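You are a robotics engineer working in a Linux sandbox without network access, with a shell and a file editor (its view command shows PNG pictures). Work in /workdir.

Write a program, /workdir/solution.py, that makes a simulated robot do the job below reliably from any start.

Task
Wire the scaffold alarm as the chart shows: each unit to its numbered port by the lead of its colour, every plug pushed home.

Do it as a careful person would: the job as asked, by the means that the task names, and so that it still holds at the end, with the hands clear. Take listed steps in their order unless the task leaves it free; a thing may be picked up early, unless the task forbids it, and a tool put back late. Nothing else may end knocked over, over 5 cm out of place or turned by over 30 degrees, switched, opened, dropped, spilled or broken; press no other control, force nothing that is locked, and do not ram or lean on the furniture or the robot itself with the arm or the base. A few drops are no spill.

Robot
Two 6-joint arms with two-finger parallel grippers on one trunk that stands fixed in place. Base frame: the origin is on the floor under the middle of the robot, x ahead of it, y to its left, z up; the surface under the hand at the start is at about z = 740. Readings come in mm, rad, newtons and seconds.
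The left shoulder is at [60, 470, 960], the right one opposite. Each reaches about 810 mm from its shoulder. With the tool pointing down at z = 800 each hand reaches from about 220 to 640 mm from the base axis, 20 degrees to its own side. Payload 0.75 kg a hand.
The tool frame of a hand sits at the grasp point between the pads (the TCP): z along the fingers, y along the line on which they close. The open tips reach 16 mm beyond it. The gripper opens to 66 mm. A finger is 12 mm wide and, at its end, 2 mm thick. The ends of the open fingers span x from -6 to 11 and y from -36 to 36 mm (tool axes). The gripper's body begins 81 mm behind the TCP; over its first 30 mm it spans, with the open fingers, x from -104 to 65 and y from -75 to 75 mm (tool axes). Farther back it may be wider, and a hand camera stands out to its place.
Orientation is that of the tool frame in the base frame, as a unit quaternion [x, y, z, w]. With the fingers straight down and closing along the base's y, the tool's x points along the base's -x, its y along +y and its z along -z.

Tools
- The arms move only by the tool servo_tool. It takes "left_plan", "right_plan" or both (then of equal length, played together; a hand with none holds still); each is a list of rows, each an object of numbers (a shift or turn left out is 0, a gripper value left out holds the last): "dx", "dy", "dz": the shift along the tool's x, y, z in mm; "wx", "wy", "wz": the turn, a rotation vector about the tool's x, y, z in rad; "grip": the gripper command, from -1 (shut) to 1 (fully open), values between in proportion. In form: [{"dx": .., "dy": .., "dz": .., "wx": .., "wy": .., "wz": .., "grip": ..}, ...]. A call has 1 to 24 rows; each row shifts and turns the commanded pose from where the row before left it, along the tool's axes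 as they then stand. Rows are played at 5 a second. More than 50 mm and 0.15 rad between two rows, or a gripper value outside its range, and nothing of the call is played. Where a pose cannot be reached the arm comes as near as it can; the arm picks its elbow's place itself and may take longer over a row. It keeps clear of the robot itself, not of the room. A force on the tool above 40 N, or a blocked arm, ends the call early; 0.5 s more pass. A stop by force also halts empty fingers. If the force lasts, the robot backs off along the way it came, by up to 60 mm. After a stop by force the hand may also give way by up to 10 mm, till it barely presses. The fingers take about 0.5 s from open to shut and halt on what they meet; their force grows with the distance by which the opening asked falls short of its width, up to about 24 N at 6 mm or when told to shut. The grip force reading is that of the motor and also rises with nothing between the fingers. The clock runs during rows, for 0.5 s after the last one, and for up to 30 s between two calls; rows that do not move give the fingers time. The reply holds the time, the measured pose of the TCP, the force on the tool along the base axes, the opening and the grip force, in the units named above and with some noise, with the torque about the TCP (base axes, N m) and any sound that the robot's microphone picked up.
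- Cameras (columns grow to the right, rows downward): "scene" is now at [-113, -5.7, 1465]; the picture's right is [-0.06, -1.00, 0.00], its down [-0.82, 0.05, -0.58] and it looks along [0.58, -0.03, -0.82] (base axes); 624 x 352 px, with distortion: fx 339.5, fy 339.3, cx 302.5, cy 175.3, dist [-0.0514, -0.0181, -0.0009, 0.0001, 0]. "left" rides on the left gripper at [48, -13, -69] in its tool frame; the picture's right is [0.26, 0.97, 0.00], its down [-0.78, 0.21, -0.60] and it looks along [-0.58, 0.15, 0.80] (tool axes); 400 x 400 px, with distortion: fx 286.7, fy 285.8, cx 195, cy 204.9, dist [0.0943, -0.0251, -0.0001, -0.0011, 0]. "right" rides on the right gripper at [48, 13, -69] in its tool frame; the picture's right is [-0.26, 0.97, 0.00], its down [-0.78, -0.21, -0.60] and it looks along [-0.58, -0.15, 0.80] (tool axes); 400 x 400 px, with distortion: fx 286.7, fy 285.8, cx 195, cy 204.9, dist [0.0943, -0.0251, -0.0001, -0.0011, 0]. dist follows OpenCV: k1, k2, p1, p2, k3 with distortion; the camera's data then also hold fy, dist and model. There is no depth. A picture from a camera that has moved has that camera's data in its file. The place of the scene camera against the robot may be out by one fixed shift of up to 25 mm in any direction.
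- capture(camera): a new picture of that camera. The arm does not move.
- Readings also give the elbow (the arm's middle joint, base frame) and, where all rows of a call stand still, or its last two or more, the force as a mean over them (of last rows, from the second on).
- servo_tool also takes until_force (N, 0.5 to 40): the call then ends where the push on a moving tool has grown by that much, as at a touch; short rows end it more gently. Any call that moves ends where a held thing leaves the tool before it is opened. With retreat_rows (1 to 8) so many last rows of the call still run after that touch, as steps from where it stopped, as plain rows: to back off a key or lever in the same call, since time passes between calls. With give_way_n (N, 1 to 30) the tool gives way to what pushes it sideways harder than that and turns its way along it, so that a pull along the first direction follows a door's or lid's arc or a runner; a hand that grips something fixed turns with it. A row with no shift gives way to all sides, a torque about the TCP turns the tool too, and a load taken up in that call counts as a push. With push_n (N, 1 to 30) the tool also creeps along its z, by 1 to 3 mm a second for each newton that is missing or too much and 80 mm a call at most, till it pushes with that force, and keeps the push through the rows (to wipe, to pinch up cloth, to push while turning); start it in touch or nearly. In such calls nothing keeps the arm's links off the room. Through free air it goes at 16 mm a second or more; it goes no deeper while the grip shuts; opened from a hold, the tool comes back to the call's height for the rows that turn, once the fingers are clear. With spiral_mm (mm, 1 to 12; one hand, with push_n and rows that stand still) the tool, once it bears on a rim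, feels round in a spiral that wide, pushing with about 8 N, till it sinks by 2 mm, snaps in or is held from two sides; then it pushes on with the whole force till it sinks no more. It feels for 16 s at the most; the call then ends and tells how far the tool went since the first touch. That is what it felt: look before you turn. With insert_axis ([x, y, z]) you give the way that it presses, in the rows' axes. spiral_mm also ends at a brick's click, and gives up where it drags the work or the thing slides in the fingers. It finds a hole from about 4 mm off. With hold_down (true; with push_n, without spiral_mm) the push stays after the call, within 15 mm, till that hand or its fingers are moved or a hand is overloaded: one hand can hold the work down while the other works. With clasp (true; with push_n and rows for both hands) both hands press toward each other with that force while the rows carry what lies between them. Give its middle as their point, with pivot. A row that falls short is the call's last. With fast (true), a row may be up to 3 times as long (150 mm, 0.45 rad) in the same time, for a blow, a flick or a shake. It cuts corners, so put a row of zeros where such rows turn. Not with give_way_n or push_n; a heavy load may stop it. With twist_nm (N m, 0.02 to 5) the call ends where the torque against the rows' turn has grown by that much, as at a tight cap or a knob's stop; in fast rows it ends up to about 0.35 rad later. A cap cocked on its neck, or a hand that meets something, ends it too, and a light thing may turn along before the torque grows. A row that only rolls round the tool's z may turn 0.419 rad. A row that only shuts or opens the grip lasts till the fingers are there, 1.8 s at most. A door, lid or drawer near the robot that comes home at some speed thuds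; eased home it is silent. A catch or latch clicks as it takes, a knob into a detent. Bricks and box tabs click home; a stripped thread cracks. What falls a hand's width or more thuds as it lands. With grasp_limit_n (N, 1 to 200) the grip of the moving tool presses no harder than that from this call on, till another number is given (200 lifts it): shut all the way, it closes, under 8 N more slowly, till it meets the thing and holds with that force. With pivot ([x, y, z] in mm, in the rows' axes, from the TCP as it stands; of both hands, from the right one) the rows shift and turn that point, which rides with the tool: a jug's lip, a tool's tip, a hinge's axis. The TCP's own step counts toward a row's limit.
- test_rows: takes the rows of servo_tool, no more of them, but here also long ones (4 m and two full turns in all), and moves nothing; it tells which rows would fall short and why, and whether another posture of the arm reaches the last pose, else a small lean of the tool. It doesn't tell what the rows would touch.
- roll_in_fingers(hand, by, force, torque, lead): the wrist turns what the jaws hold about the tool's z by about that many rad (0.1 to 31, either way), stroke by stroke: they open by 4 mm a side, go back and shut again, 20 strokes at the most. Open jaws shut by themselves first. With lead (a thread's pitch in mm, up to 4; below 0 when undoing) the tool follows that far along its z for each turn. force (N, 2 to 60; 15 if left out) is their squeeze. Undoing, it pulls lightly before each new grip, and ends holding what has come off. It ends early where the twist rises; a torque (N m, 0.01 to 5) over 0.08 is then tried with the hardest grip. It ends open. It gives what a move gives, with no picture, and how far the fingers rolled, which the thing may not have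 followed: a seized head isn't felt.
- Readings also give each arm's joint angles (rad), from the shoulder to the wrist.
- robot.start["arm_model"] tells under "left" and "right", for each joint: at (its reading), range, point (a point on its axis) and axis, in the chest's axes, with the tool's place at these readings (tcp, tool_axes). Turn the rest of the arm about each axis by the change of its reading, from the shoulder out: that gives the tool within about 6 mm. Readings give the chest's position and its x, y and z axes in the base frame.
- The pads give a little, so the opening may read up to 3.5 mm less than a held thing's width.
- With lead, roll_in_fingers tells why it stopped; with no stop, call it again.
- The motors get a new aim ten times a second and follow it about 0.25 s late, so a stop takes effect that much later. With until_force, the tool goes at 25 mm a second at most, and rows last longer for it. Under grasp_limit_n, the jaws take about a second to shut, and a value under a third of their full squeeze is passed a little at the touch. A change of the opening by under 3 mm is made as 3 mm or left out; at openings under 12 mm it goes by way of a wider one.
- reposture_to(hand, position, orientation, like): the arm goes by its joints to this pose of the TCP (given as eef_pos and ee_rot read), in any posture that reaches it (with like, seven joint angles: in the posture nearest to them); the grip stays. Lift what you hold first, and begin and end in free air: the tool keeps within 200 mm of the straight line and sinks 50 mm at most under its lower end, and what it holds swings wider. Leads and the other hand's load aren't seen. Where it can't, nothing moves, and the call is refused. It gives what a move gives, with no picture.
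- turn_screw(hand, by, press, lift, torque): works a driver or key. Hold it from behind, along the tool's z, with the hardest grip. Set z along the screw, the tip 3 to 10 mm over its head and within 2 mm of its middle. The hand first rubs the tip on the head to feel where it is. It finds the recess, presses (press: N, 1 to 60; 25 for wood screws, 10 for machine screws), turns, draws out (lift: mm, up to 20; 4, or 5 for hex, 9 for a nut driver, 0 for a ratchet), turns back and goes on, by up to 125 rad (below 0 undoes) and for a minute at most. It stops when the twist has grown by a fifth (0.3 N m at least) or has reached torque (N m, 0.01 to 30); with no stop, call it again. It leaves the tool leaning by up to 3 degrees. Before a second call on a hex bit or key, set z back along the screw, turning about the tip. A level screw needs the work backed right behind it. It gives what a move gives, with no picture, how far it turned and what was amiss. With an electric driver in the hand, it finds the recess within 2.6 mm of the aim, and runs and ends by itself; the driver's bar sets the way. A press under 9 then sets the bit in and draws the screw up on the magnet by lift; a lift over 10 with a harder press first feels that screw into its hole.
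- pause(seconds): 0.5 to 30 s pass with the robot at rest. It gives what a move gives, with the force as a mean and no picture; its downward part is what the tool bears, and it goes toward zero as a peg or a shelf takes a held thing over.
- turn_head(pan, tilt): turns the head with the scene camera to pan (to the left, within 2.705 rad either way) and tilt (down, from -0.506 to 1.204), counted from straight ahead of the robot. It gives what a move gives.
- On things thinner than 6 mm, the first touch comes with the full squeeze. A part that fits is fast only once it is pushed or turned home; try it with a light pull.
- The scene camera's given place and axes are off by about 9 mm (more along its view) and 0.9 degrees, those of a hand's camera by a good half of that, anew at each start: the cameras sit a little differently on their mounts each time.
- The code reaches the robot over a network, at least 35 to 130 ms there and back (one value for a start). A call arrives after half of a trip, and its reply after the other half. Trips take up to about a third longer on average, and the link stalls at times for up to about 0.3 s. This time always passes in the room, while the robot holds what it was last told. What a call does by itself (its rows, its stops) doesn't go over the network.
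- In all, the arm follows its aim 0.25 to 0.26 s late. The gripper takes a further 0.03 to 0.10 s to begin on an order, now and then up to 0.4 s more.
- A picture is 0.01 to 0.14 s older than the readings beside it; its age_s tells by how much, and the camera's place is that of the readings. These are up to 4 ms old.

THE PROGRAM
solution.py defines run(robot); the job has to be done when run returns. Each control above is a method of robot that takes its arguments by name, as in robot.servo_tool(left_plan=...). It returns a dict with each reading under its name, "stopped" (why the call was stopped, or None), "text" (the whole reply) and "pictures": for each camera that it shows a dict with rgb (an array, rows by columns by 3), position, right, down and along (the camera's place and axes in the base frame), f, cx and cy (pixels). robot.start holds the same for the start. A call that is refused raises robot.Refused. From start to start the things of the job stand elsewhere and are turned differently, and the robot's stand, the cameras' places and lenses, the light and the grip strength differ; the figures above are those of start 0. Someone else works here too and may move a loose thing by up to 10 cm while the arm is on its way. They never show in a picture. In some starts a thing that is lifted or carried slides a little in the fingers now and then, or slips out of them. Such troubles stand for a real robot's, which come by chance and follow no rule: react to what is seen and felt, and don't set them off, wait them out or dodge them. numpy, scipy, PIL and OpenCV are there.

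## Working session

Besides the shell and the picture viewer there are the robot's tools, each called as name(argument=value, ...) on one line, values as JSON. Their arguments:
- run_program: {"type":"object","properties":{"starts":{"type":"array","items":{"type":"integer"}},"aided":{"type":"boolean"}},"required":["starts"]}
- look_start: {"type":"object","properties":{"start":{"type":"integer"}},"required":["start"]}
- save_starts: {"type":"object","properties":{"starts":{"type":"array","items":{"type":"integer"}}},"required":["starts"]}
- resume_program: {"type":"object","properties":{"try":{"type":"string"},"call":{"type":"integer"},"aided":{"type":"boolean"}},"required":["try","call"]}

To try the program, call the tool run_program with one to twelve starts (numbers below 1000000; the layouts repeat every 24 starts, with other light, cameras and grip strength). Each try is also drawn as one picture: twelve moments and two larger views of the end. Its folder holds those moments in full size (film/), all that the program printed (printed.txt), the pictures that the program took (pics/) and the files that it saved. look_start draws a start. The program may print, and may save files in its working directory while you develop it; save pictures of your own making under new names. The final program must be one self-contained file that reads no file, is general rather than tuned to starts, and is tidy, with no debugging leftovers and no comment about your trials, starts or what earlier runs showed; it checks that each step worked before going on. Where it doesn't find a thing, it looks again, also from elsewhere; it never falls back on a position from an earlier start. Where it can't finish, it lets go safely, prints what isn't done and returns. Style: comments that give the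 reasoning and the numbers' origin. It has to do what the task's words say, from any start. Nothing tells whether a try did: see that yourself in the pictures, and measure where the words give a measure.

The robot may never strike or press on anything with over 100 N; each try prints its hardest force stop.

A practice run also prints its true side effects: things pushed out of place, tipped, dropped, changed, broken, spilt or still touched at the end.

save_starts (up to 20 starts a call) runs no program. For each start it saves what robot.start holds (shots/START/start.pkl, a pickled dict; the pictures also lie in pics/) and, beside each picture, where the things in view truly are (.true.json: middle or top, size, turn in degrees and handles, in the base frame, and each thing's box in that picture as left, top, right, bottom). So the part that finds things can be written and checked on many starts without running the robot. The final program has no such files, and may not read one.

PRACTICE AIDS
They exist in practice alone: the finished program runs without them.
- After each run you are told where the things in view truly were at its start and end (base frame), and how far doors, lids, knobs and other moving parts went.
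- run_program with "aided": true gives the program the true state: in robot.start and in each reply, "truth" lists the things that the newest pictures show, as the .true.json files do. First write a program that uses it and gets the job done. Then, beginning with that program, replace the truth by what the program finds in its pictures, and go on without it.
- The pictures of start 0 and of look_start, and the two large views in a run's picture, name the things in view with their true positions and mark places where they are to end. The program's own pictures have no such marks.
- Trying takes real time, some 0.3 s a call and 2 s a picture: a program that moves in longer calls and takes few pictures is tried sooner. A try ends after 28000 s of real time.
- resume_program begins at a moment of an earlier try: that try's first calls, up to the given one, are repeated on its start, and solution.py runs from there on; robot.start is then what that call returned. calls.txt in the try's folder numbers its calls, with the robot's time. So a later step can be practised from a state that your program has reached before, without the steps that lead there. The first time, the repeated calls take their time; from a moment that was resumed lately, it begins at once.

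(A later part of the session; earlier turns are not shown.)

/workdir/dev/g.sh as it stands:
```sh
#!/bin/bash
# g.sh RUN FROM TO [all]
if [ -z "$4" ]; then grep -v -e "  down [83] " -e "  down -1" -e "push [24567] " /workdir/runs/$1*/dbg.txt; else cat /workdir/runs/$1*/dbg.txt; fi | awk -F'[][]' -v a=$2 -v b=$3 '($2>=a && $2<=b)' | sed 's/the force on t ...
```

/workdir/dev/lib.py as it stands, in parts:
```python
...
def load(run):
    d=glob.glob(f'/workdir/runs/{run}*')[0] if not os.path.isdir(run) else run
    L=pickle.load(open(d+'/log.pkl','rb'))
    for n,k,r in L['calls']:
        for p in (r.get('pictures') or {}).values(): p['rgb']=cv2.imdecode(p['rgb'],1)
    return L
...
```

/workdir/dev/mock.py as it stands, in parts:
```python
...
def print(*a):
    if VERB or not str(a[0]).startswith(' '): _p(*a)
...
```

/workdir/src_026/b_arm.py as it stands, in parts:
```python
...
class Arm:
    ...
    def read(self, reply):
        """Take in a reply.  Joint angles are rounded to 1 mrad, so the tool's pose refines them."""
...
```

run_program(starts=[721,723,724,727,736,737,738,739,740,741,742,743])

```text
start 721: the program ran to its end; ended at 876 s after 544 calls; force stops 0; side effects: none; picture: runs/026_start721/film.png
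truly, at the start (base frame, mm): red lead middle [428.0, 275.0, 743.0]; red plug middle [428.0, 456.0, 746.0], turned -44.0 degrees; red plug middle [427.0, 93.0, 746.0], turned -42.0 degrees; white lead middle [324.0, 248.0, 743.0]; white plug middle [314.0, 429.0, 746.0], turned -41.0 degrees; white plug middle [335.0, 66.0, 746.0], turned -45.0 degrees; orange lead middle [502.0, 241.0, 743.0]; orange plug middle [511.0, 423.0, 746.0], turned -48.0 degrees; orange plug middle [493.0, 60.0, 746.0], turned -48.0 degrees; blue lead middle [386.0, 303.0, 743.0]; blue plug middle [395.0, 484.0, 746.0], turned -47.0 degrees; blue plug middle [378.0, 121.0, 746.0], turned -49.0 degrees; green lead middle [393.0, -181.0, 743.0]; green plug middle [399.0, 1.0, 746.0], turned -47.0 degrees; green plug middle [387.0, -363.0, 746.0], turned -50.0 degrees; purple lead middle [521.0, -203.0, 743.0]
truly, at the end (base frame, mm): red lead middle [465.0, 299.0, 758.0]; red plug middle [535.0, 434.0, 776.0], turned 93.0 degrees; red plug middle [536.0, 176.0, 776.0], turned 43.0 degrees; white lead middle [465.0, 234.0, 768.0]; white plug middle [537.0, 370.0, 776.0], turned 90.0 degrees; white plug middle [537.0, 104.0, 776.0], turned 79.0 degrees; orange lead middle [455.0, 220.0, 762.0]; orange plug middle [536.0, 305.0, 776.0], turned 91.0 degrees; orange plug middle [536.0, 140.0, 776.0], turned 128.0 degrees; blue lead middle [452.0, 130.0, 762.0]; blue plug middle [536.0, 240.0, 777.0], turned 116.0 degrees; blue plug middle [537.0, 32.0, 776.0], turned 95.0 degrees; green lead middle [452.0, -42.0, 761.0]; green plug middle [536.0, 68.0, 776.0], turned -90.0 degrees; green plug middle [537.0, -140.0, 776.0], turned -111.0 degrees; purple lead middle [455.0, -140.0, 760.0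]
[544] All sixteen plugs are home.
[544] cpu 115 pics 75

start 723: the program ran to its end; ended at 877 s after 541 calls; force stops 0; side effects: none; picture: runs/026_start723/film.png
truly, at the start (base frame, mm): red lead middle [402.0, 246.0, 743.0]; red plug middle [403.0, 428.0, 746.0], turned -44.0 degrees; red plug middle [402.0, 64.0, 746.0], turned -42.0 degrees; white lead middle [287.0, 301.0, 743.0]; white plug middle [281.0, 483.0, 746.0], turned -43.0 degrees; white plug middle [293.0, 120.0, 746.0], turned -46.0 degrees; orange lead middle [452.0, 331.0, 743.0]; orange plug middle [480.0, 510.0, 746.0], turned -54.0 degrees; orange plug middle [423.0, 151.0, 746.0], turned -90.0 degrees; blue lead middle [393.0, 250.0, 745.0]; blue plug middle [350.0, 428.0, 746.0], turned 29.0 degrees; blue plug middle [449.0, 78.0, 746.0], turned -56.0 degrees; green lead middle [326.0, -171.0, 743.0]; green plug middle [326.0, 11.0, 746.0], turned -44.0 degrees; green plug middle [327.0, -352.0, 746.0], turned -48.0 degrees; purple lead middle [443.0, -187.0, 743.0]
truly, at the end (base frame, mm): red lead middle [417.0, 294.0, 759.0]; red plug middle [486.0, 435.0, 776.0], turned -87.0 degrees; red plug middle [487.0, 176.0, 776.0], turned -96.0 degrees; white lead middle [416.0, 233.0, 767.0]; white plug middle [487.0, 370.0, 776.0], turned 91.0 degrees; white plug middle [487.0, 104.0, 776.0], turned 117.0 degrees; orange lead middle [401.0, 231.0, 757.0]; orange plug middle [487.0, 305.0, 776.0], turned 88.0 degrees; orange plug middle [487.0, 140.0, 776.0], turned 118.0 degrees; blue lead middle [404.0, 127.0, 760.0]; blue plug middle [486.0, 240.0, 776.0], turned 96.0 degrees; blue plug middle [487.0, 32.0, 776.0], turned 91.0 degrees;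 green lead middle [401.0, -40.0, 768.0]; green plug middle [487.0, 68.0, 776.0], turned -95.0 degrees; green plug middle [487.0, -140.0, 776.0], turned 81.0 degrees; purple lead middle [408.0, -141.0, 760.0]
[268] Trying again: stopped in row 8 (left hand): the held thing left the tool; the commanded pose is now the measured one
[541] All sixteen plugs are home.
[541] cpu 117 pics 73

start 724: the program ran to its end; ended at 930 s after 561 calls; force stops 0; side effects: none; picture: runs/026_start724/film.png
truly, at the start (base frame, mm): red lead middle [396.0, 209.0, 743.0]; red plug middle [398.0, 390.0, 746.0], turned -45.0 degrees; red plug middle [394.0, 27.0, 746.0], turned -43.0 degrees; white lead middle [290.0, 186.0, 743.0]; white plug middle [272.0, 368.0, 746.0], turned -39.0 degrees; white plug middle [308.0, 6.0, 746.0], turned -42.0 degrees; orange lead middle [462.0, 148.0, 743.0]; orange plug middle [455.0, 329.0, 746.0], turned -43.0 degrees; orange plug middle [469.0, -34.0, 746.0], turned -43.0 degrees; blue lead middle [340.0, 187.0, 743.0]; blue plug middle [330.0, 368.0, 746.0], turned -41.0 degrees; blue plug middle [350.0, 6.0, 746.0], turned -43.0 degrees; green lead middle [340.0, -277.0, 743.0]; green plug middle [336.0, -95.0, 746.0], turned -43.0 degrees; green plug middle [344.0, -459.0, 746.0], turned -47.0 degrees; purple lead middle [438.0, -203.0, 743.0]
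truly, at the end (base frame, mm): red lead middle [415.0, 197.0, 761.0]; red plug middle [486.0, 335.0, 776.0], turned 96.0 degrees; red plug middle [486.0, 76.0, 776.0], turned 14.0 degrees; white lead middle [415.0, 133.0, 771.0]; white plug middle [486.0, 270.0, 777.0], turned 120.0 degrees; white plug middle [487.0, 4.0, 776.0], turned 95.0 degrees; orange lead middle [401.0, 127.0, 762.0]; orange plug middle [487.0, 205.0, 776.0], turned 89.0 degrees; orange plug middle [486.0, 40.0, 775.0], turned 111.0 degrees; blue lead middle [402.0, 32.0, 761.0]; blue plug middle [487.0, 140.0, 776.0], turned -24.0 degrees; blue plug middle [487.0, -68.0, 776.0], turned 90.0 degrees; green lead middle [401.0, -141.0, 768.0]; green plug middle [486.0, -32.0, 777.0], turned 104.0 degrees; green plug middle [486.0, -240.0, 777.0], turned 80.0 degrees; purple lead middle [397.0, -228.0, 758.0]
[203] Trying again: the fingers didn't get down beside the black plug
[214] Trying again: the fingers didn't close on the black plug
[561] All sixteen plugs are home.
[561] cpu 131 pics 76

start 727: the program ran to its end; ended at 988 s after 584 calls; force stops 0; side effects: none; picture: runs/026_start727/film.png
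truly, at the start (base frame, mm): red lead middle [419.0, 248.0, 743.0]; red plug middle [476.0, 421.0, 746.0], turned -24.0 degrees; red plug middle [385.0, 69.0, 746.0], turned -5.0 degrees; white lead middle [283.0, 279.0, 743.0]; white plug middle [279.0, 460.0, 746.0], turned -48.0 degrees; white plug middle [291.0, 97.0, 746.0], turned -52.0 degrees; orange lead middle [471.0, 154.0, 743.0]; orange plug middle [469.0, 336.0, 746.0], turned -51.0 degrees; orange plug middle [472.0, -28.0, 746.0], turned -45.0 degrees; blue lead middle [327.0, 219.0, 743.0]; blue plug middle [311.0, 400.0, 746.0], turned -41.0 degrees; blue plug middle [339.0, 38.0, 746.0], turned -48.0 degrees; green lead middle [352.0, -288.0, 743.0]; green plug middle [352.0, -106.0, 746.0], turned -45.0 degrees; green plug middle [351.0, -469.0, 746.0], turned -48.0 degrees; purple lead middle [427.0, -242.0, 743.0]
truly, at the end (base frame, mm): red lead middle [415.0, 250.0, 755.0]; red plug middle [486.0, 384.0, 776.0], turned 92.0 degrees; red plug middle [487.0, 126.0, 776.0], turned 101.0 degrees; white lead middle [415.0, 180.0, 769.0]; white plug middle [487.0, 320.0, 776.0], turned 96.0 degrees; white plug middle [487.0, 54.0, 776.0], turned 95.0 degrees; orange lead middle [406.0, 168.0, 762.0]; orange plug middle [487.0, 255.0, 776.0], turned 96.0 degrees; orange plug middle [487.0, 90.0, 776.0], turned 90.0 degrees; blue lead middle [403.0, 81.0, 761.0]; blue plug middle [486.0, 190.0, 777.0], turned 106.0 degrees; blue plug middle [486.0, -18.0, 776.0], turned 87.0 degrees; green lead middle [403.0, -91.0, 761.0]; green plug middle [487.0, 18.0, 776.0], turned 89.0 degrees; green plug middle [487.0, -190.0, 776.0], turned 92.0 degrees; purple lead middle [396.0, -172.0, 758.0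]
[536] The plug in port 8 is not home.
[584] All sixteen plugs are home.
[584] cpu 131 pics 83

start 736: the program ran to its end; ended at 1295 s after 799 calls; force stops 3, the hardest at 40 N; side effects: none; picture: runs/026_start736/film.png
truly, at the start (base frame, mm): red lead middle [438.0, 267.0, 743.0]; red plug middle [447.0, 448.0, 746.0], turned -47.0 degrees; red plug middle [429.0, 85.0, 746.0], turned -45.0 degrees; white lead middle [372.0, 316.0, 743.0]; white plug middle [405.0, 495.0, 746.0], turned -26.0 degrees; white plug middle [358.0, 134.0, 746.0], turned -1.0 degrees; orange lead middle [488.0, 233.0, 743.0]; orange plug middle [510.0, 413.0, 746.0], turned -52.0 degrees; orange plug middle [466.0, 53.0, 746.0], turned -52.0 degrees; blue lead middle [382.0, 195.0, 743.0]; blue plug middle [397.0, 377.0, 746.0], turned -6.0 degrees; blue plug middle [358.0, 16.0, 746.0], turned -18.0 degrees; green lead middle [505.0, -320.0, 743.0]; green plug middle [520.0, -138.0, 746.0], turned -49.0 degrees; green plug middle [490.0, -500.0, 746.0], turned -52.0 degrees; purple lead middle [482.0, -251.0, 745.0]
truly, at the end (base frame, mm): red lead middle [465.0, 247.0, 758.0]; red plug middle [536.0, 385.0, 777.0], turned 98.0 degrees; red plug middle [537.0, 127.0, 776.0], turned 100.0 degrees; white lead middle [465.0, 184.0, 767.0]; white plug middle [536.0, 320.0, 776.0], turned 98.0 degrees; white plug middle [537.0, 55.0, 776.0], turned 90.0 degrees; orange lead middle [452.0, 179.0, 758.0]; orange plug middle [536.0, 255.0, 776.0], turned 85.0 degrees; orange plug middle [536.0, 90.0, 776.0], turned 97.0 degrees; blue lead middle [453.0, 77.0, 763.0]; blue plug middle [537.0, 190.0, 776.0], turned 92.0 degrees; blue plug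 middle [536.0, -19.0, 776.0], turned 96.0 degrees; green lead middle [461.0, -98.0, 756.0]; green plug middle [537.0, 18.0, 776.0], turned 87.0 degrees; purple lead middle [446.0, -147.0, 757.0]; purple plug middle [536.0, -90.0, 776.0], turned 82.0 degrees
[69] Trying again: the green plug sits badly in the fingers
[220] Trying again: stopped in row 6 (right hand): the held thing left the tool; the commanded pose is now the measured one
[271] Trying again: the green plug sits badly in the fingers
[306] Trying again: the green plug sits badly in the fingers
[373] Trying again: the black plug is no longer where it was
[699] The plug in port 4 is not home.
[699] The plug in CAMERA is not home.
[711] Trying again: the fingers didn't get down beside the green plug
[713] Trying again: the purple plug can't be taken where it lies
[715] Trying again: the purple plug can't be taken where it lies
[717] Trying again: the purple plug can't be taken where it lies
[719] Trying again: the purple plug can't be taken where it lies
[721] Trying again: the purple plug can't be taken where it lies
[729] Trying again: the fingers didn't close on the green plug
[738] Trying again: the fingers didn't get down beside the green plug
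[775] Trying again: the purple plug can't be taken where it lies
[777] Trying again: the purple plug can't be taken where it lies
[779] Trying again: the purple plug can't be taken where it lies
[781] Trying again: the purple plug can't be taken where it lies
[783] Trying again: the purple plug can't be taken where it lies
[785] Trying again: the purple plug can't be taken where it lies
[787] Trying again: the purple plug can't be taken where it lies
[799] Not done: purple into CAMERA
[799] cpu 179 pics 125

start 737: the program ran to its end; ended at 870 s after 538 calls; force stops 0; side effects: none; picture: runs/026_start737/film.png
truly, at the start (base frame, mm): red lead middle [461.0, 351.0, 743.0]; red plug middle [475.0, 532.0, 746.0], turned -48.0 degrees; red plug middle [448.0, 169.0, 746.0], turned 42.0 degrees; white lead middle [281.0, 307.0, 743.0]; white plug middle [295.0, 489.0, 746.0], turned -49.0 degrees; white plug middle [266.0, 126.0, 746.0], turned -52.0 degrees; orange lead middle [464.0, 255.0, 745.0]; orange plug middle [448.0, 435.0, 746.0], turned 118.0 degrees; orange plug middle [468.0, 72.0, 746.0], turned 153.0 degrees; blue lead middle [357.0, 320.0, 743.0]; blue plug middle [376.0, 501.0, 746.0], turned -50.0 degrees; blue plug middle [337.0, 140.0, 746.0], turned -52.0 degrees; green lead middle [340.0, -113.0, 743.0]; green plug middle [348.0, 69.0, 746.0], turned -34.0 degrees; green plug middle [339.0, -294.0, 746.0], turned 156.0 degrees; purple lead middle [432.0, -197.0, 743.0]
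truly, at the end (base frame, mm): red lead middle [415.0, 303.0, 761.0]; red plug middle [486.0, 435.0, 777.0], turned 94.0 degrees; red plug middle [487.0, 177.0, 776.0], turned -93.0 degrees; white lead middle [414.0, 234.0, 774.0]; white plug middle [487.0, 370.0, 776.0], turned 92.0 degrees; white plug middle [487.0, 104.0, 776.0], turned -90.0 degrees; orange lead middle [396.0, 243.0, 760.0]; orange plug middle [486.0, 305.0, 776.0], turned -92.0 degrees; orange plug middle [486.0, 140.0, 776.0], turned -129.0 degrees; blue lead middle [402.0, 132.0, 763.0]; blue plug middle [487.0, 240.0, 776.0], turned 93.0 degrees; blue plug middle [487.0, 32.0, 776.0], turned 89.0 degrees; green lead middle [400.0, -40.0, 767.0]; green plug middle [487.0, 68.0, 776.0], turned -92.0 degrees; green plug middle [487.0, -140.0, 776.0], turned -18.0 degrees; purple lead middle [406.0, -138.0, 763.0]
[273] Trying again: the orange plug is no longer where it was
[538] All sixteen plugs are home.
[538] cpu 118 pics 73

start 738: the program ran to its end; ended at 925 s after 570 calls; force stops 0; side effects: none; picture: runs/026_start738/film.png
truly, at the start (base frame, mm): red lead middle [335.0, 146.0, 743.0]; red plug middle [329.0, 327.0, 746.0], turned -42.0 degrees; red plug middle [341.0, -36.0, 746.0], turned -40.0 degrees; white lead middle [230.0, 203.0, 743.0]; white plug middle [270.0, 382.0, 746.0], turned 93.0 degrees; white plug middle [254.0, 18.0, 746.0], turned 107.0 degrees; orange lead middle [407.0, 123.0, 743.0]; orange plug middle [415.0, 304.0, 746.0], turned -47.0 degrees; orange plug middle [399.0, -59.0, 746.0], turned -48.0 degrees; blue lead middle [251.0, 100.0, 743.0]; blue plug middle [279.0, 280.0, 746.0], turned -52.0 degrees; blue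 plug middle [223.0, -79.0, 746.0], turned -55.0 degrees; green lead middle [297.0, -347.0, 743.0]; green plug middle [293.0, -165.0, 746.0], turned -132.0 degrees; green plug middle [301.0, -529.0, 746.0], turned -47.0 degrees; purple lead middle [400.0, -339.0, 743.0]
truly, at the end (base frame, mm): red lead middle [366.0, 151.0, 760.0]; red plug middle [436.0, 285.0, 776.0], turned 92.0 degrees; red plug middle [437.0, 26.0, 776.0], turned 21.0 degrees; white lead middle [355.0, 85.0, 761.0]; white plug middle [435.0, 220.0, 777.0], turned 110.0 degrees; white plug middle [437.0, -46.0, 776.0], turned 97.0 degrees; orange lead middle [366.0, 57.0, 779.0]; orange plug middle [436.0, 155.0, 776.0], turned 82.0 degrees; orange plug middle [437.0, -10.0, 775.0], turned 100.0 degrees; blue lead middle [350.0, -17.0, 772.0]; blue plug middle [437.0, 90.0, 776.0], turned -156.0 degrees; blue plug middle [437.0, -118.0, 776.0], turned -165.0 degrees; green lead middle [352.0, -192.0, 764.0]; green plug middle [437.0, -82.0, 776.0], turned -13.0 degrees; green plug middle [437.0, -290.0, 775.0], turned 95.0 degrees; purple lead middle [347.0, -274.0, 757.0]
[437] Trying again: the blue plug sits badly in the fingers
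[570] All sixteen plugs are home.
[570] cpu 124 pics 76

start 739: the program ran to its end; ended at 946 s after 577 calls; force stops 3, the hardest at 40 N; side effects: none; picture: runs/026_start739/film.png
truly, at the start (base frame, mm): red lead middle [441.0, 281.0, 743.0]; red plug middle [431.0, 462.0, 746.0], turned -41.0 degrees; red plug middle [452.0, 99.0, 746.0], turned -39.0 degrees; white lead middle [340.0, 256.0, 743.0]; white plug middle [336.0, 438.0, 746.0], turned -43.0 degrees; white plug middle [345.0, 75.0, 746.0], turned -46.0 degrees; orange lead middle [505.0, 347.0, 744.0]; orange plug middle [501.0, 527.0, 746.0], turned -58.0 degrees; orange plug middle [502.0, 166.0, 747.0], turned -90.0 degrees; blue lead middle [497.0, 269.0, 744.0]; blue plug middle [501.0, 449.0, 747.0], turned -80.0 degrees; blue plug middle [491.0, 89.0, 746.0], turned -47.0 degrees; green lead middle [426.0, -256.0, 756.0]; green plug middle [403.0, -75.0, 746.0], turned 8.0 degrees; green plug middle [443.0, -438.0, 748.0], turned -171.0 degrees; purple lead middle [526.0, -227.0, 743.0]
truly, at the end (base frame, mm): red lead middle [466.0, 301.0, 760.0]; red plug middle [537.0, 435.0, 776.0], turned -90.0 degrees; red plug middle [536.0, 176.0, 775.0], turned -175.0 degrees; white lead middle [465.0, 234.0, 767.0]; white plug middle [536.0, 370.0, 775.0], turned 84.0 degrees; white plug middle [537.0, 104.0, 775.0], turned 179.0 degrees; orange lead middle [446.0, 229.0, 757.0]; orange plug middle [537.0, 305.0, 776.0], turned 90.0 degrees; orange plug middle [537.0, 140.0, 776.0], turned -153.0 degrees; blue lead middle [453.0, 133.0, 759.0]; blue plug middle [537.0, 240.0, 776.0], turned 94.0 degrees; blue plug middle [537.0, 32.0, 776.0],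 turned 91.0 degrees; green lead middle [476.0, -54.0, 769.0]; green plug middle [536.0, 68.0, 776.0], turned -90.0 degrees; green plug middle [536.0, -140.0, 777.0], turned -113.0 degrees; purple lead middle [474.0, -130.0, 774.0]
[386] Trying again: the right hand did not get where it was sent
[414] Trying again: stopped in row 6 (right hand): the force on the tool passed its limit at 40 N (the readings are from after the
[577] All sixteen plugs are home.
[577] cpu 141 pics 82

start 740: the program ran to its end; ended at 908 s after 539 calls; force stops 2, the hardest at 40 N; side effects: none; picture: runs/026_start740/film.png
truly, at the start (base frame, mm): red lead middle [440.0, 305.0, 744.0]; red plug middle [452.0, 486.0, 746.0], turned -163.0 degrees; red plug middle [425.0, 123.0, 746.0], turned 9.0 degrees; white lead middle [344.0, 281.0, 743.0]; white plug middle [359.0, 462.0, 746.0], turned -49.0 degrees; white plug middle [330.0, 100.0, 746.0], turned -52.0 degrees; orange lead middle [498.0, 325.0, 743.0]; orange plug middle [490.0, 507.0, 746.0], turned -43.0 degrees; orange plug middle [506.0, 144.0, 746.0], turned -43.0 degrees; blue lead middle [445.0, 259.0, 744.0]; blue plug middle [412.0, 438.0, 746.0], turned 7.0 degrees; blue plug middle [477.0, 81.0, 746.0], turned -148.0 degrees; green lead middle [401.0, -235.0, 744.0]; green plug middle [400.0, -53.0, 747.0], turned -83.0 degrees; green plug middle [399.0, -417.0, 746.0], turned -53.0 degrees; purple lead middle [406.0, -135.0, 744.0]
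truly, at the end (base frame, mm): red lead middle [466.0, 298.0, 757.0]; red plug middle [537.0, 435.0, 776.0], turned 90.0 degrees; red plug middle [537.0, 176.0, 776.0], turned -91.0 degrees; white lead middle [466.0, 233.0, 769.0]; white plug middle [536.0, 370.0, 777.0], turned 101.0 degrees; white plug middle [537.0, 104.0, 776.0], turned -92.0 degrees; orange lead middle [452.0, 229.0, 758.0]; orange plug middle [537.0, 305.0, 776.0], turned 88.0 degrees; orange plug middle [537.0, 140.0, 776.0], turned 120.0 degrees; blue lead middle [453.0, 132.0, 759.0]; blue plug middle [537.0, 240.0, 776.0], turned 92.0 degrees; blue plug middle [537.0, 32.0, 776.0], turned 91.0 degrees; green lead middle [454.0, -42.0, 763.0]; green plug middle [537.0, 68.0, 776.0], turned -97.0 degrees; green plug middle [537.0, -140.0, 776.0], turned 91.0 degrees; purple lead middle [446.0, -124.0, 757.0]
[539] All sixteen plugs are home.
[539] cpu 120 pics 71

start 741: the program ran to its end; ended at 1137 s after 747 calls; force stops 2, the hardest at 40 N; side effects: none; picture: runs/026_start741/film.png
truly, at the start (base frame, mm): red lead middle [521.0, 314.0, 743.0]; red plug middle [523.0, 495.0, 746.0], turned -44.0 degrees; red plug middle [518.0, 131.0, 746.0], turned 37.0 degrees; white lead middle [351.0, 290.0, 743.0]; white plug middle [357.0, 472.0, 746.0], turned -47.0 degrees; white plug middle [345.0, 108.0, 746.0], turned -50.0 degrees; orange lead middle [500.0, 240.0, 744.0]; orange plug middle [511.0, 422.0, 746.0], turned -56.0 degrees; orange plug middle [520.0, 59.0, 746.0], turned 80.0 degrees; blue lead middle [423.0, 242.0, 743.0]; blue plug middle [408.0, 423.0, 746.0], turned -39.0 degrees; blue plug middle [438.0, 61.0, 746.0], turned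 -41.0 degrees; green lead middle [386.0, -205.0, 743.0]; green plug middle [376.0, -23.0, 746.0], turned -42.0 degrees; green plug middle [396.0, -386.0, 746.0], turned -45.0 degrees; purple lead middle [486.0, -125.0, 743.0]
truly, at the end (base frame, mm): red lead middle [466.0, 302.0, 758.0]; red plug middle [535.0, 434.0, 776.0], turned 94.0 degrees; red plug middle [536.0, 176.0, 776.0], turned -87.0 degrees; white lead middle [466.0, 232.0, 768.0]; white plug middle [535.0, 369.0, 777.0], turned 102.0 degrees; white plug middle [537.0, 104.0, 776.0], turned 90.0 degrees; orange lead middle [445.0, 215.0, 759.0]; orange plug middle [537.0, 305.0, 776.0], turned 90.0 degrees; orange plug middle [536.0, 140.0, 776.0], turned -20.0 degrees; blue lead middle [453.0, 136.0, 756.0]; blue plug middle [536.0, 240.0, 776.0], turned 90.0 degrees; blue plug middle [536.0, 32.0, 775.0], turned 104.0 degrees; green lead middle [451.0, -40.0, 762.0]; green plug middle [535.0, 68.0, 776.0], turned -95.0 degrees; green plug middle [536.0, -140.0, 777.0], turned -4.0 degrees; purple lead middle [447.0, -126.0, 758.0]
[412] Trying again: the fingers didn't get down beside the purple plug
[507] Trying again: the black plug is stuck
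[747] All sixteen plugs are home.
[747] cpu 151 pics 100

start 742: the program ran to its end; ended at 2435 s after 1124 calls; force stops 2, the hardest at 45 N; side effects: none; picture: runs/026_start742/film.png
truly, at the start (base frame, mm): red lead middle [373.0, 376.0, 743.0]; red plug middle [415.0, 553.0, 746.0], turned -51.0 degrees; red plug middle [331.0, 199.0, 746.0], turned -56.0 degrees; white lead middle [246.0, 351.0, 743.0]; white plug middle [262.0, 532.0, 746.0], turned -50.0 degrees; white plug middle [230.0, 170.0, 746.0], turned -53.0 degrees; orange lead middle [406.0, 309.0, 743.0]; orange plug middle [423.0, 490.0, 746.0], turned -43.0 degrees; orange plug middle [389.0, 128.0, 746.0], turned -51.0 degrees; blue lead middle [296.0, 393.0, 743.0]; blue plug middle [320.0, 573.0, 746.0], turned -51.0 degrees; blue plug middle [273.0, 213.0, 746.0], turned -54.0 degrees; green lead middle [302.0, -162.0, 743.0]; green plug middle [307.0, 19.0, 746.0], turned -44.0 degrees; green plug middle [303.0, -342.0, 746.0], turned -51.0 degrees; purple lead middle [377.0, -126.0, 743.0]
truly, at the end (base frame, mm): red lead middle [368.0, 351.0, 760.0]; red plug middle [436.0, 485.0, 777.0], turned -95.0 degrees; red plug middle [437.0, 226.0, 776.0], turned -92.0 degrees; white lead middle [366.0, 284.0, 771.0]; white plug middle [437.0, 420.0, 776.0], turned 92.0 degrees; white plug middle [436.0, 154.0, 776.0], turned -102.0 degrees; orange lead middle [360.0, 229.0, 768.0]; orange plug middle [435.0, 355.0, 775.0], turned 87.0 degrees; orange plug middle [436.0, 190.0, 775.0], turned -108.0 degrees; blue lead middle [353.0, 182.0, 758.0]; blue plug middle [437.0, 290.0, 776.0], turned 95.0 degrees; blue plug middle [437.0, 82.0, 776.0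], turned 113.0 degrees; green lead middle [353.0, 8.0, 758.0]; green plug middle [436.0, 118.0, 775.0], turned 57.0 degrees; green plug middle [437.0, -90.0, 776.0], turned 162.0 degrees; purple lead middle [347.0, -74.0, 756.0]
nd did not get where it was sent
[1026] Another view is needed: the left hand did not get where it was sent
[1029] Another view is needed: the left hand did not get where it was sent
[1033] Another view is needed: the left hand did not get where it was sent
[1036] Another view is needed: the left hand did not get where it was sent
[1039] Another view is needed: the left hand did not get where it was sent
[1042] Another view is needed: the left hand did not get where it was sent
[1046] Another view is needed: the left hand did not get where it was sent
[1049] Another view is needed: the left hand did not get where it was sent
[1053] Another view is needed: the left hand did not get where it was sent
[1056] Another view is needed: the left hand did not get where it was sent
[1060] Another view is needed: the left hand did not get where it was sent
[1063] Another view is needed: the left hand did not get where it was sent
[1066] Another view is needed: the left hand did not get where it was sent
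[1069] Another view is needed: the left hand did not get where it was sent
[1073] Another view is needed: the left hand did not get where it was sent
[1076] Another view is needed: the left hand did not get where it was sent
[1079] Another view is needed: the left hand did not get where it was sent
[1082] Another view is needed: the left hand did not get where it was sent
[1085] Another view is needed: the left hand did not get where it was sent
[1088] Another view is needed: the left hand did not get where it was sent
[1091] Another view is needed: the left hand did not get where it was sent
[1094] Another view is needed: the left hand did not get where it was sent
[1097] Another view is needed: the left hand did not get where it was sent
[1100] Another view is needed: the left hand did not get where it was sent
[1103] Another view is needed: the left hand did not get where it was sent
[1106] Another view is needed: the left hand did not get where it was sent
[1109] Another view is needed: the left hand did not get where it was sent
[1112] Another view is needed: the left hand did not get where it was sent
[1115] Another view is needed: the left hand did not get where it was sent
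[1118] Another view is needed: the left hand did not get where it was sent
[1121] Another view is needed: the left hand did not get where it was sent
[1124] The hand could not be put away: the left hand did not get where it was sent
[1124] Not done: orange into BEACON
[1124] cpu 141 pics 91

start 743: the program ran to its end; ended at 952 s after 554 calls; force stops 0; side effects: none; picture: runs/026_start743/film.png
truly, at the start (base frame, mm): red lead middle [344.0, 322.0, 743.0]; red plug middle [338.0, 502.0, 747.0], turned -89.0 degrees; red plug middle [349.0, 140.0, 746.0], turned -40.0 degrees; white lead middle [242.0, 327.0, 743.0]; white plug middle [239.0, 509.0, 746.0], turned -42.0 degrees; white plug middle [244.0, 145.0, 746.0], turned -48.0 degrees; orange lead middle [407.0, 329.0, 743.0]; orange plug middle [423.0, 510.0, 746.0], turned -50.0 degrees; orange plug middle [391.0, 148.0, 746.0], turned -50.0 degrees; blue lead middle [313.0, 395.0, 743.0]; blue plug middle [360.0, 571.0, 746.0], turned -9.0 degrees; blue plug middle [266.0, 219.0, 746.0], turned -55.0 degrees; green lead middle [361.0, -203.0, 744.0]; green plug middle [294.0, -35.0, 746.0], turned 20.0 degrees; green plug middle [402.0, -378.0, 746.0], turned -149.0 degrees; purple lead middle [405.0, -111.0, 743.0]
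truly, at the end (base frame, mm): red lead middle [366.0, 346.0, 760.0]; red plug middle [436.0, 485.0, 776.0], turned -90.0 degrees; red plug middle [436.0, 227.0, 776.0], turned -85.0 degrees; white lead middle [366.0, 283.0, 768.0]; white plug middle [436.0, 420.0, 777.0], turned 98.0 degrees; white plug middle [437.0, 154.0, 776.0], turned -95.0 degrees; orange lead middle [351.0, 282.0, 757.0]; orange plug middle [437.0, 355.0, 776.0], turned 89.0 degrees; orange plug middle [437.0, 190.0, 776.0], turned -95.0 degrees; blue lead middle [352.0, 182.0, 762.0]; blue plug middle [436.0, 290.0, 777.0], turned 98.0 degrees; blue plug middle [437.0, 82.0, 776.0], turned -95.0 degrees; green lead middle [352.0, 12.0, 762.0]; green plug middle [437.0, 118.0, 776.0], turned 90.0 degrees; green plug middle [437.0, -90.0, 776.0], turned -109.0 degrees; purple lead middle [357.0, -89.0, 762.0]
[281] Trying again: the fingers didn't get down beside the green plug
[291] Trying again: the fingers didn't get down beside the green plug
[314] Trying again: the green plug sits badly in the fingers
[554] All sixteen plugs are home.
[554] cpu 126 pics 74
```

```bash
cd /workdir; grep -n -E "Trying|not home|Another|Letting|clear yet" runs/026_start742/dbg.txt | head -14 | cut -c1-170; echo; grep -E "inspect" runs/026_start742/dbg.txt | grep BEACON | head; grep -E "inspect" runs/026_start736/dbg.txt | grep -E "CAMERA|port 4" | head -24
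```

```text
224:[369] Trying again: stopped in row 6 (left hand): the force on the tool passed its limit at 45 N (the readings are from after the stop); the commanded pose is now the
226:[374] Another view is needed: stopped in row 9 (left hand): the force on the tool passed its limit at 40 N (the readings are from after the stop); the commanded pose 
438:[651] The plug in BEACON is not home.
446:[662] Trying again: the fingers didn't get down beside the orange plug
459:[679] Trying again: the left hand did not get where it was sent
461:[682] Trying again: the left hand did not get where it was sent
463:[685] Trying again: the left hand did not get where it was sent
465:[688] Trying again: the left hand did not get where it was sent
467:[691] Trying again: the left hand did not get where it was sent
469:[694] Trying again: the left hand did not get where it was sent
471:[697] Trying again: the left hand did not get where it was sent
473:[700] Trying again: the left hand did not get where it was sent
475:[702] Trying again: the left hand did not get where it was sent
501:[702] Trying again: the orange plug can't be taken where it lies

[634]    inspect BEACON 0.83 0.5 2.0
[636]    inspect BEACON 0.83 0.4 1.4
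[638]    inspect BEACON 0.85 0.9 1.9
[640]    inspect BEACON 0.69 -0.2 2.2
[642]    inspect BEACON 0.75 -0.9 1.5
[646]    inspect BEACON 0.85 0.2 1.5
[678]    inspect CAMERA 1.03 0.3 1.0
[680]    inspect CAMERA 1.02 0.9 1.1
[682]    inspect CAMERA 1.0 0.5 1.5
[684]    inspect CAMERA 0.92 0.1 1.2
[686]    inspect CAMERA 0.9 0.0 2.0
[688]    inspect port 4 0.98 0.9 0.8
[691]    inspect port 4 0.97 -0.3 1.2
[693]    inspect port 4 1.0 -0.2 1.2
[695]    inspect port 4 0.9 -0.4 2.0
[697]    inspect port 4 0.86 -0.1 2.0
[793]    inspect port 4 0.99 0.2 -0.0
[796]    inspect port 4 1.0 -1.1 0.2
```

```bash
cd /workdir && dev/g.sh 026_start742 355 380 | cut -c1-150; dev/g.sh 026_start742 630 686 all | grep -v inspect | cut -c1-150;  python3 - <<'E'
exec(open('dev/lib.py').read())
L=pickle.load(open('runs/026_start742/log.pkl','rb'))
print(L['views'][-1]['cal'][:4])
for c in list(range(366,376))+list(range(672,686)):
    n,k,r=L['calls'][c-1];h='left'
    if n in('capture','test_rows'): print(c,n);continue
    t=r.get('text','');rows=k.get(h+'_plan',[])
    print(c,n,len(rows),r.get(h+'_eef_pos'),r.get(h+'_contact_force'),r.get(h+'_joint angles'),r.get(h+'_gripper_width'),[l[:200] for l in t.split('\n') if not l.startswith(('left','right','chest','head','t:','stops so'))])
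E
```

```text
[355]    landing -3.0 21.0
[357]    above 17 [-1.7  4.9 17.2]
[358]    above 21 [-1.9  2.7 20.2]
[359]    above 17 [-2.3  2.5 17.1]
[360]    above 21 [-1.4  2.8 20.4]
[361]    above 17 [-2.3  1.9 17. ]
[365]    width 11.9 F [ 3. 11.  9.]
[368]    held 12.5 pin [-3.4  1.2 -1.7] pitch -2 0.55 grip [-0.4 -1.2  5.1]
[369] Trying again: stopped in row 6 (left hand): 40N
[371]    put down [-79.  21.   5.]
[374] Another view is needed: stopped in row 9 (left hand): 40N
[377]    search blue [-78.5  20.6   0. ] 0.62 [([-71.0, 9.0], -14, 0.79)]
[380]    search blue [-133.   265.9    1.6] 0.62 [([-147.0, 302.0], 74, 0.87), ([-71.0, 9.0], -14, 0.79)]
[380] PLUG blue port 5 [-71.   9.   7.] -14 0.79 left cost 0.51 ytr [-14.  20.   8.] 
[630]    home [26. 24.]
[651] The plug in BEACON is not home.
[654]    search orange [-13.9 254.    0. ] 0.62 [([-13.0, 254.0], 0, 0.74)]
[654] PLUG orange BEACON [-13. 254.  36.] 0 0.74 left cost 0.62 ytr [  0.  24. -42.] 
[656]    seen [-14.8 254.5  37. ] 0 0.78 [0.   0.45 0.89]
[657]    landing -3 21.0
[659]    above 17 [ 3.6 -0.6 17.3]
[660]    down 8 [ 3.4 -0.5 11.8] 6
[661]    down 3 [ 3.7 -2.   9. ] 11
[662] Trying again: the fingers didn't get down beside the orange plug
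[664] PLUG orange BEACON [-15. 254.  37.] 0 0.78 left cost 0.68 ytr [ 0. 28. 27.] 
[666]    seen [-13.6 254.7  36.7] 0 0.78 [ 0.   -0.47  0.88]
[667]    may not [  0.  28. -36.]
[668]    may not [  0.  40. -28.]
[669]    may not [  0.  32. -36.]
[670]    may not [  0.  36. -36.]
[671]    may not [  0.  36. -28.]
[672]    may not [  0.  24. -28.]
[673]    may not [  0.  40. -36.]
[674]    may not [  0.  32. -28.]
[675]    may not [  0.  28. -28.]
[676]    landing -6 21.0
[679] Trying again: the left hand did not get where it was sent
[679] PLUG orange BEACON [-14. 255.  37.] 0 0.78 left cost 0.99 ytr [  0.  28. -36.] 
[682] Trying again: the left hand did not get where it was sent
[682] PLUG orange BEACON [-14. 255.  37.] 0 0.78 left cost 1.14 ytr [  0.  28. -36.] 
[685] Trying again: the left hand did not get where it was sent
[685] PLUG orange BEACON [-14. 255.  37.] 0 0.78 left cost 1.16 ytr [  0.  28. -36.] 
[445.15 103.04 735.95   0.01]
366 servo_tool 24 [384.8, 108.7, 845.1] [-3.8, 23.5, -3.3] [0.958, 0.436, 0.0, 1.78, -0.499, 0.654, 0.97] 11.9 []
367 servo_tool 11 [412.5, 93.6, 797.5] [-5.5, 24.3, 30.2] [0.976, 0.658, 0.0, 1.583, -0.625, 0.763, 1.311] 12.5 []
368 capture
369 servo_tool 7 [412.4, 95.8, 797.3] [-3.8, 3.8, 6.2] [0.981, 0.66, 0.0, 1.585, -0.649, 0.777, 1.311] 12.2 ['stopped in row 6 (left hand): the force on the tool passed its limit at 45 N (the readings are from after the stop); the commanded pose is now the measured one']
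370 servo_tool 8 [360.1, 105.5, 772.2] [1.4, 8.1, 4.5] [1.047, 0.599, 0.0, 1.815, -0.75, 0.602, 1.564] 11.9 []
371 servo_tool 4 [361.8, 103.2, 762.0] [-2.7, 18.3, 8.6] [1.045, 0.632, 0.0, 1.799, -0.77, 0.588, 1.578] 11.9 []
372 servo_tool 3 [361.2, 99.6, 762.2] [-0.7, 11.7, 5.9] [1.049, 0.632, 0.0, 1.799, -0.777, 0.576, 1.587] 21.4 []
373 servo_tool 8 [359.0, 102.3, 798.0] [8.2, -3.3, -8.1] [1.052, 0.541, 0.0, 1.81, -0.7, 0.646, 1.496] 21.1 []
374 servo_tool 9 [318.5, 131.5, 865.3] [5.6, 1.0, -2.0] [0.981, 0.36, 0.0, 1.759, -0.159, 0.99, 0.93] 66.0 ['stopped in row 9 (left hand): the force on the tool passed its limit at 40 N (the readings are from after the stop); the commanded pose is now the measured one']
375 servo_tool 14 [298.8, 396.9, 1010.8] [2.8, -1.4, -5.9] [0.328, -0.37, 0.0, 2.112, -0.04, 1.367, 0.265] 66.0 []
672 test_rows
673 test_rows
674 test_rows
675 test_rows
676 test_rows
677 servo_tool 18 [421.4, 349.6, 834.5] [3.6, -2.9, -1.9] [0.332, 0.141, 0.0, 2.4, -0.864, 0.024, 1.122] 21.1 []
678 servo_tool 16 [496.4, 455.5, 934.0] [5.3, -1.9, -0.1] [0.148, 0.133, 0.0, 2.485, -2.779, 0.787, 2.63] 21.1 []
679 reposture_to 0 [496.3, 456.2, 933.8] [-0.9, 1.8, 2.7] [0.147, 0.133, 0.0, 2.485, -2.779, 0.789, 2.632] 21.1 []
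680 servo_tool 24 [347.1, 413.3, 866.2] [-6.8, -0.9, 2.6] [0.054, -0.148, 0.0, 2.522, 0.471, 0.466, -0.424] 36.0 []
681 servo_tool 20 [496.0, 457.1, 873.7] [6.7, 2.5, -9.6] [-0.089, 0.278, 0.0, 2.452, 2.749, 0.749, -2.587] 36.0 []
682 reposture_to 0 [495.4, 457.1, 873.0] [0.4, 0.5, 2.3] [-0.089, 0.278, 0.0, 2.454, 2.752, 0.749, -2.585] 36.0 []
683 servo_tool 24 [498.2, 478.4, 884.4] [2.3, -0.5, 6.4] [-0.131, 0.278, 0.0, 2.468, 2.803, 0.829, -3.056] 36.0 []
684 servo_tool 11 [498.6, 299.3, 883.3] [-6.8, 1.2, 3.4] [0.082, 0.396, 0.0, 2.22, 2.091, 0.883, -2.152] 36.0 []
685 reposture_to 0 [498.7, 299.0, 882.7] [0.6, 0.3, 3.2] [0.082, 0.398, 0.0, 2.218, 2.089, 0.883, -2.15] 36.0 []
```

View /workdir/runs/026_start742/film.png

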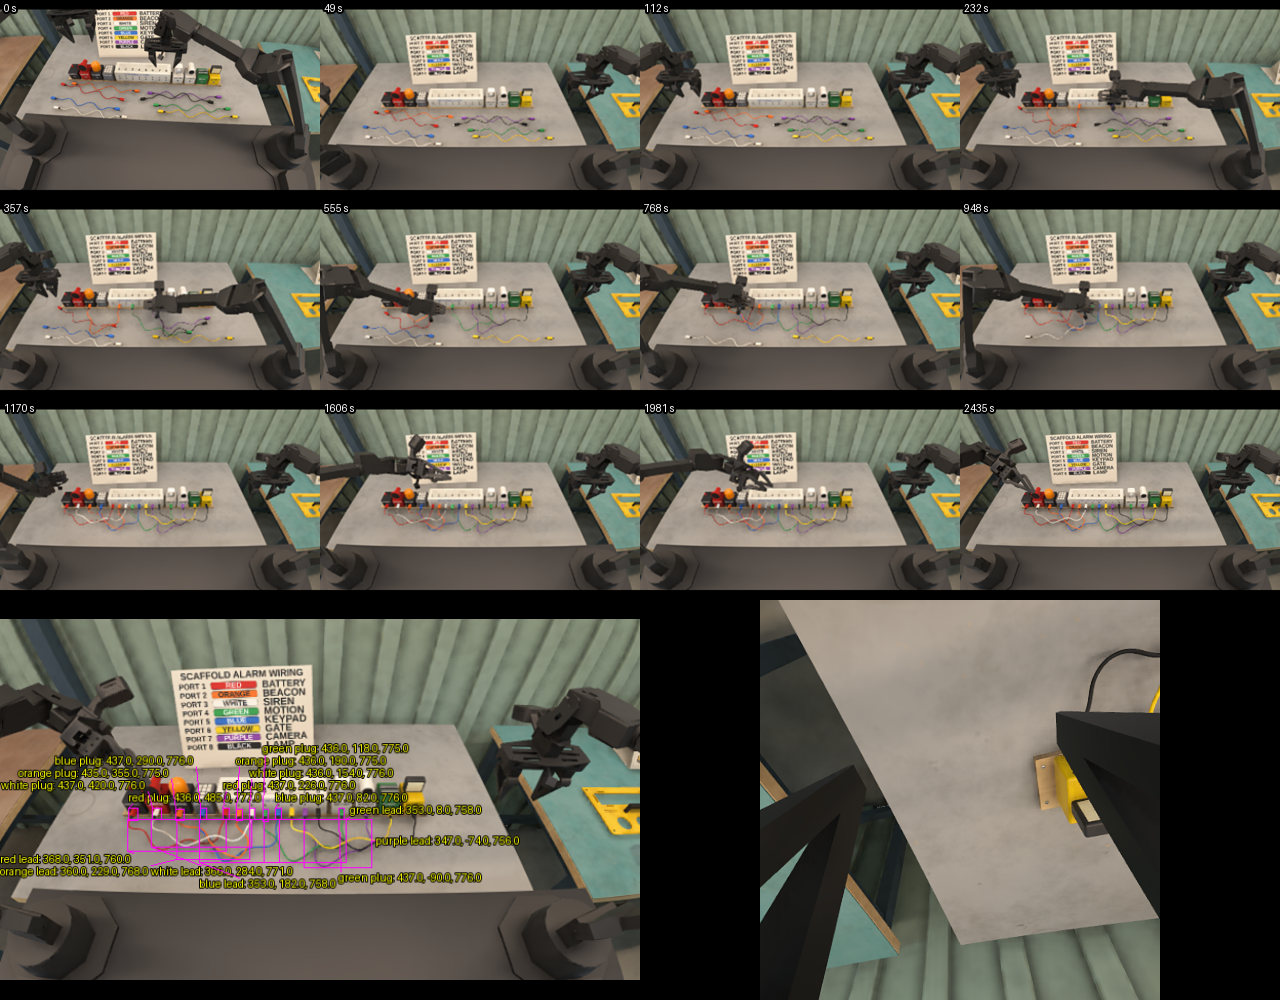

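```bash
cd /workdir && python3 - <<'E'
exec(open('dev/lib.py').read())
import re
for run,socks in (('026_start721',['BATTERY']),('026_start738',['SIREN']),('026_start741',['BATTERY','SIREN','port 4']),('026_start742',['BEACON']),('026_start736',['CAMERA','port 4']),('026_start727',['port 8']),('024_start480',['BATTERY','port 1']),('024_start482',['SIREN','port 3'])):
    L=pickle.load(open(f'runs/{run}/log.pkl','rb'));T=open(f'runs/{run}/dbg.txt').read().split('\n')
    print(run,'other sounds',[(i+1,r['heard']) for i,(n,k,r) in enumerate(L['calls']) if r.get('heard') and r['heard']!='snap'])
    for s in socks:
        print('  ',s,'gaps',[tuple(l.split()[-2:]) for l in T if 'inspect '+s in l][:8])
        on=False;w=[]
        for l in T:
            if 'PLUG' in l: on=f' {s} [' in l
            if on and ' work ' in l: w.append(re.sub(r'\s+',' ',l))
            if on and 'home [' in l: print('     ',' | '.join(x.replace(' work','') for x in w[-3:]));w=[]
E
ls runs/026_start741/; grep -c . runs/026_start741/calls.txt; cat shots/0/pics/000_scene.true.json | head -c 600
```

```text
026_start721 other sounds []
   BATTERY gaps [('1.4', '0.5')]
      [247] 22 7 [ 6.7 385.2 35.9] [-30. 2. -0.]  | [248] 24 11 [ 9.2 385.6 35.5] [-30. 3. -3.] snap  | [249] 22 0 [ 9.4 385.5 35.6] [-29. 4. -5.] snap 
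026_start738 other sounds []
   SIREN gaps [('0.0', '0.2')]
      [420] 22 7 [ 7. 320.6 37.1] [-26. 3. 3.]  | [421] 24 11 [ 8.7 320.7 37.1] [-28. 1. 1.] snap  | [422] 22 0 [ 8.8 320.8 37.1] [-28. 5. 4.] snap 
026_start741 other sounds []
   BATTERY gaps [('-0.1', '-0.0')]
      [193] 18 0 [ 6.8 385.2 35.7] [-27. 2. 1.]  | [194] 22 7 [ 9.5 385.1 35.8] [-27. 2. 0.] snap  | [195] 22 0 [ 9.7 385. 35.8] [-26. 2. 1.] snap 
   SIREN gaps [('-0.2', '0.1'), ('0.3', '0.6')]
      [346] 29 14 [ 10.3 320.6 36.3] [-6. 0. 2.] stopped | [347] 35 11 [ 13.9 320.9 36.4] [-36. 4. -5.] snap  | [348] 22 0 [ 13.9 320.7 36.3] [-22. 1. -2.] snap 
   port 4 gaps [('1.1', '0.7'), ('1.4', '0.8')]
      [641] 18 0 [ 5.7 19.2 35. ] [-26. 6. -1.]  | [642] 22 7 [ 9.9 19.5 35.3] [-24. 1. 0.] snap  | [643] 22 0 [ 9.9 19.4 35.3] [-29. 5. -0.] snap 
026_start742 other sounds []
   BEACON gaps [('0.5', '2.0'), ('0.4', '1.4'), ('0.9', '1.9'), ('-0.2', '2.2'), ('-0.9', '1.5'), ('0.2', '1.5')]
      [98] 18 0 [ 5.1 255.1 37.5] [-26. 4. 4.]  | [99] 22 7 [ 9.4 255.7 36.9] [-28. 1. 6.] snap  | [100] 22 0 [ 9.5 255.7 37. ] [-30. 1. 9.] snap 
026_start736 other sounds [(749, 'pop')]
   CAMERA gaps [('0.3', '1.0'), ('0.9', '1.1'), ('0.5', '1.5'), ('0.1', '1.2'), ('0.0', '2.0')]
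      [366] 18 0 [ 5.8 -255.3 32.5] [-29. -3. -4.]  | [367] 22 7 [ 8.7 -255.3 32.9] [-28. -2. -6.] snap  | [368] 22 0 [ 8.9 -255.2 32.9] [-31. -3. -4.] snap 
   port 4 gaps [('0.9', '0.8'), ('-0.3', '1.2'), ('-0.2', '1.2'), ('-0.4', '2.0'), ('-0.1', '2.0'), ('0.2', '-0.0'), ('-1.1', '0.2')]
      [162] 18 0 [ 6.3 17.6 35.5] [-33. -13. 2.]  | [163] 22 7 [ 9.4 17.6 35.6] [-21. 2. -0.] snap  | [164] 22 0 [ 9.4 17.6 35.6] [-30. -8. -1.] snap 
      [768] 12 0 [ 4. 18.4 34.7] [-24. -10. 1.] pop  | [769] 18 0 [ 7.8 18.1 35.5] [-29. -8. -1.] popsnap  | [770] 18 0 [ 8. 18.2 35.4] [-30. -10. 0.] popsnap 
026_start727 other sounds [(550, 'pop')]
   port 8 gaps [('0.4', '1.2'), ('1.0', '1.1'), ('0.3', '0.5'), ('0.8', '2.1'), ('0.4', '2.1'), ('0.0', '0.1'), ('0.4', '0.6')]
      [408] 22 7 [ 9.3 -125.9 35.2] [-25. -3. -2.]  | [409] 24 11 [ 10.4 -125.7 35.2] [-28. -2. -3.] snap  | [410] 22 0 [ 10.5 -125.7 35.3] [-24. -1. -0.] snap 
      [567] 18 0 [ 6. -124.5 35.6] [-25. -5. 1.] pop  | [568] 22 7 [ 9.9 -124.9 36.5] [-21. 2. -3.] popsnap  | [569] 22 0 [ 10.1 -124.9 36.3] [-27. -4. -4.] popsnap 
024_start480 other sounds []
   BATTERY gaps [('-0.5', '0.8'), ('0.0', '0.5')]
      [331] 12 0 [ 5.1 384.9 36. ] [-19. 3. 3.]  | [332] 18 0 [ 8.6 384.8 36.1] [-24. 4. -2.] snap  | [333] 18 0 [ 9.6 385.1 36. ] [-26. 5. -0.] snap 
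   port 1 gaps [('-0.8', '0.7'), ('-1.3', '0.4'), ('-0.5', '0.3')]
      [361] 18 0 [ 5.1 125.3 35. ] [-29. 10. 2.]  | [362] 22 7 [ 7.7 125.5 34.9] [-30. 7. 1.] snap  | [363] 22 0 [ 7.7 125.4 34.9] [-34. 12. 3.] snap 
024_start482 other sounds [(731, 'pop')]
   SIREN gaps [('1.4', '0.9'), ('1.1', '1.0'), ('-0.4', '1.1'), ('-2.2', '-2.3'), ('0.8', '0.8'), ('1.5', '1.0')]
      [231] 22 7 [ 8.2 320.1 34.7] [-29. 4. 1.]  | [232] 24 11 [ 10.7 320.3 34.4] [-24. -2. -2.] snap  | [233] 22 0 [ 10.7 320.3 34.5] [-23. 1. -2.] snap 
   port 3 gaps [('0.5', '0.5'), ('1.2', '0.3'), ('1.3', '0.4'), ('0.4', '0.4')]
      [107] 12 0 [ 5.2 54.1 35.3] [-22. 11. 2.]  | [108] 18 0 [ 9.5 53.9 35. ] [-28. 11. 0.] snap  | [109] 18 0 [ 9.6 53.9 34.8] [-31. 15. 1.] snap 
calls.txt
dbg.txt
film
film.png
log.pkl
pics
printed.txt
solution.py
747
{"time_s": 0.0, "things": [{"name": "red lead", "centre": [471.0, 91.0, 743.0], "corners": [[469.0, 252.0, 746.0], [472.0, -70.0, 746.0], [472.0, -70.0, 746.0], [469.0, 252.0, 746.0]], "top_z": 747.0, "box": [186, 142, 305, 154]}, {"name": "red plug", "centre": [469.0, 273.0, 746.0], "size": [13.0, 13.0, 46.0], "yaw": -43.0, "tilt": 90, "foot_top_z": [740.0, 753.0], "box": [170, 147, 186, 154]}, {"name": "red plug", "centre": [472.0, -91.0, 746.0], "size": [13.0, 13.0, 46.0], "yaw": -41.0, "tilt": 90, "foot_top_z": [740.0, 753.0], "box": [305, 139, 322, 146]}, {"name": "white lead", "centre": 
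```

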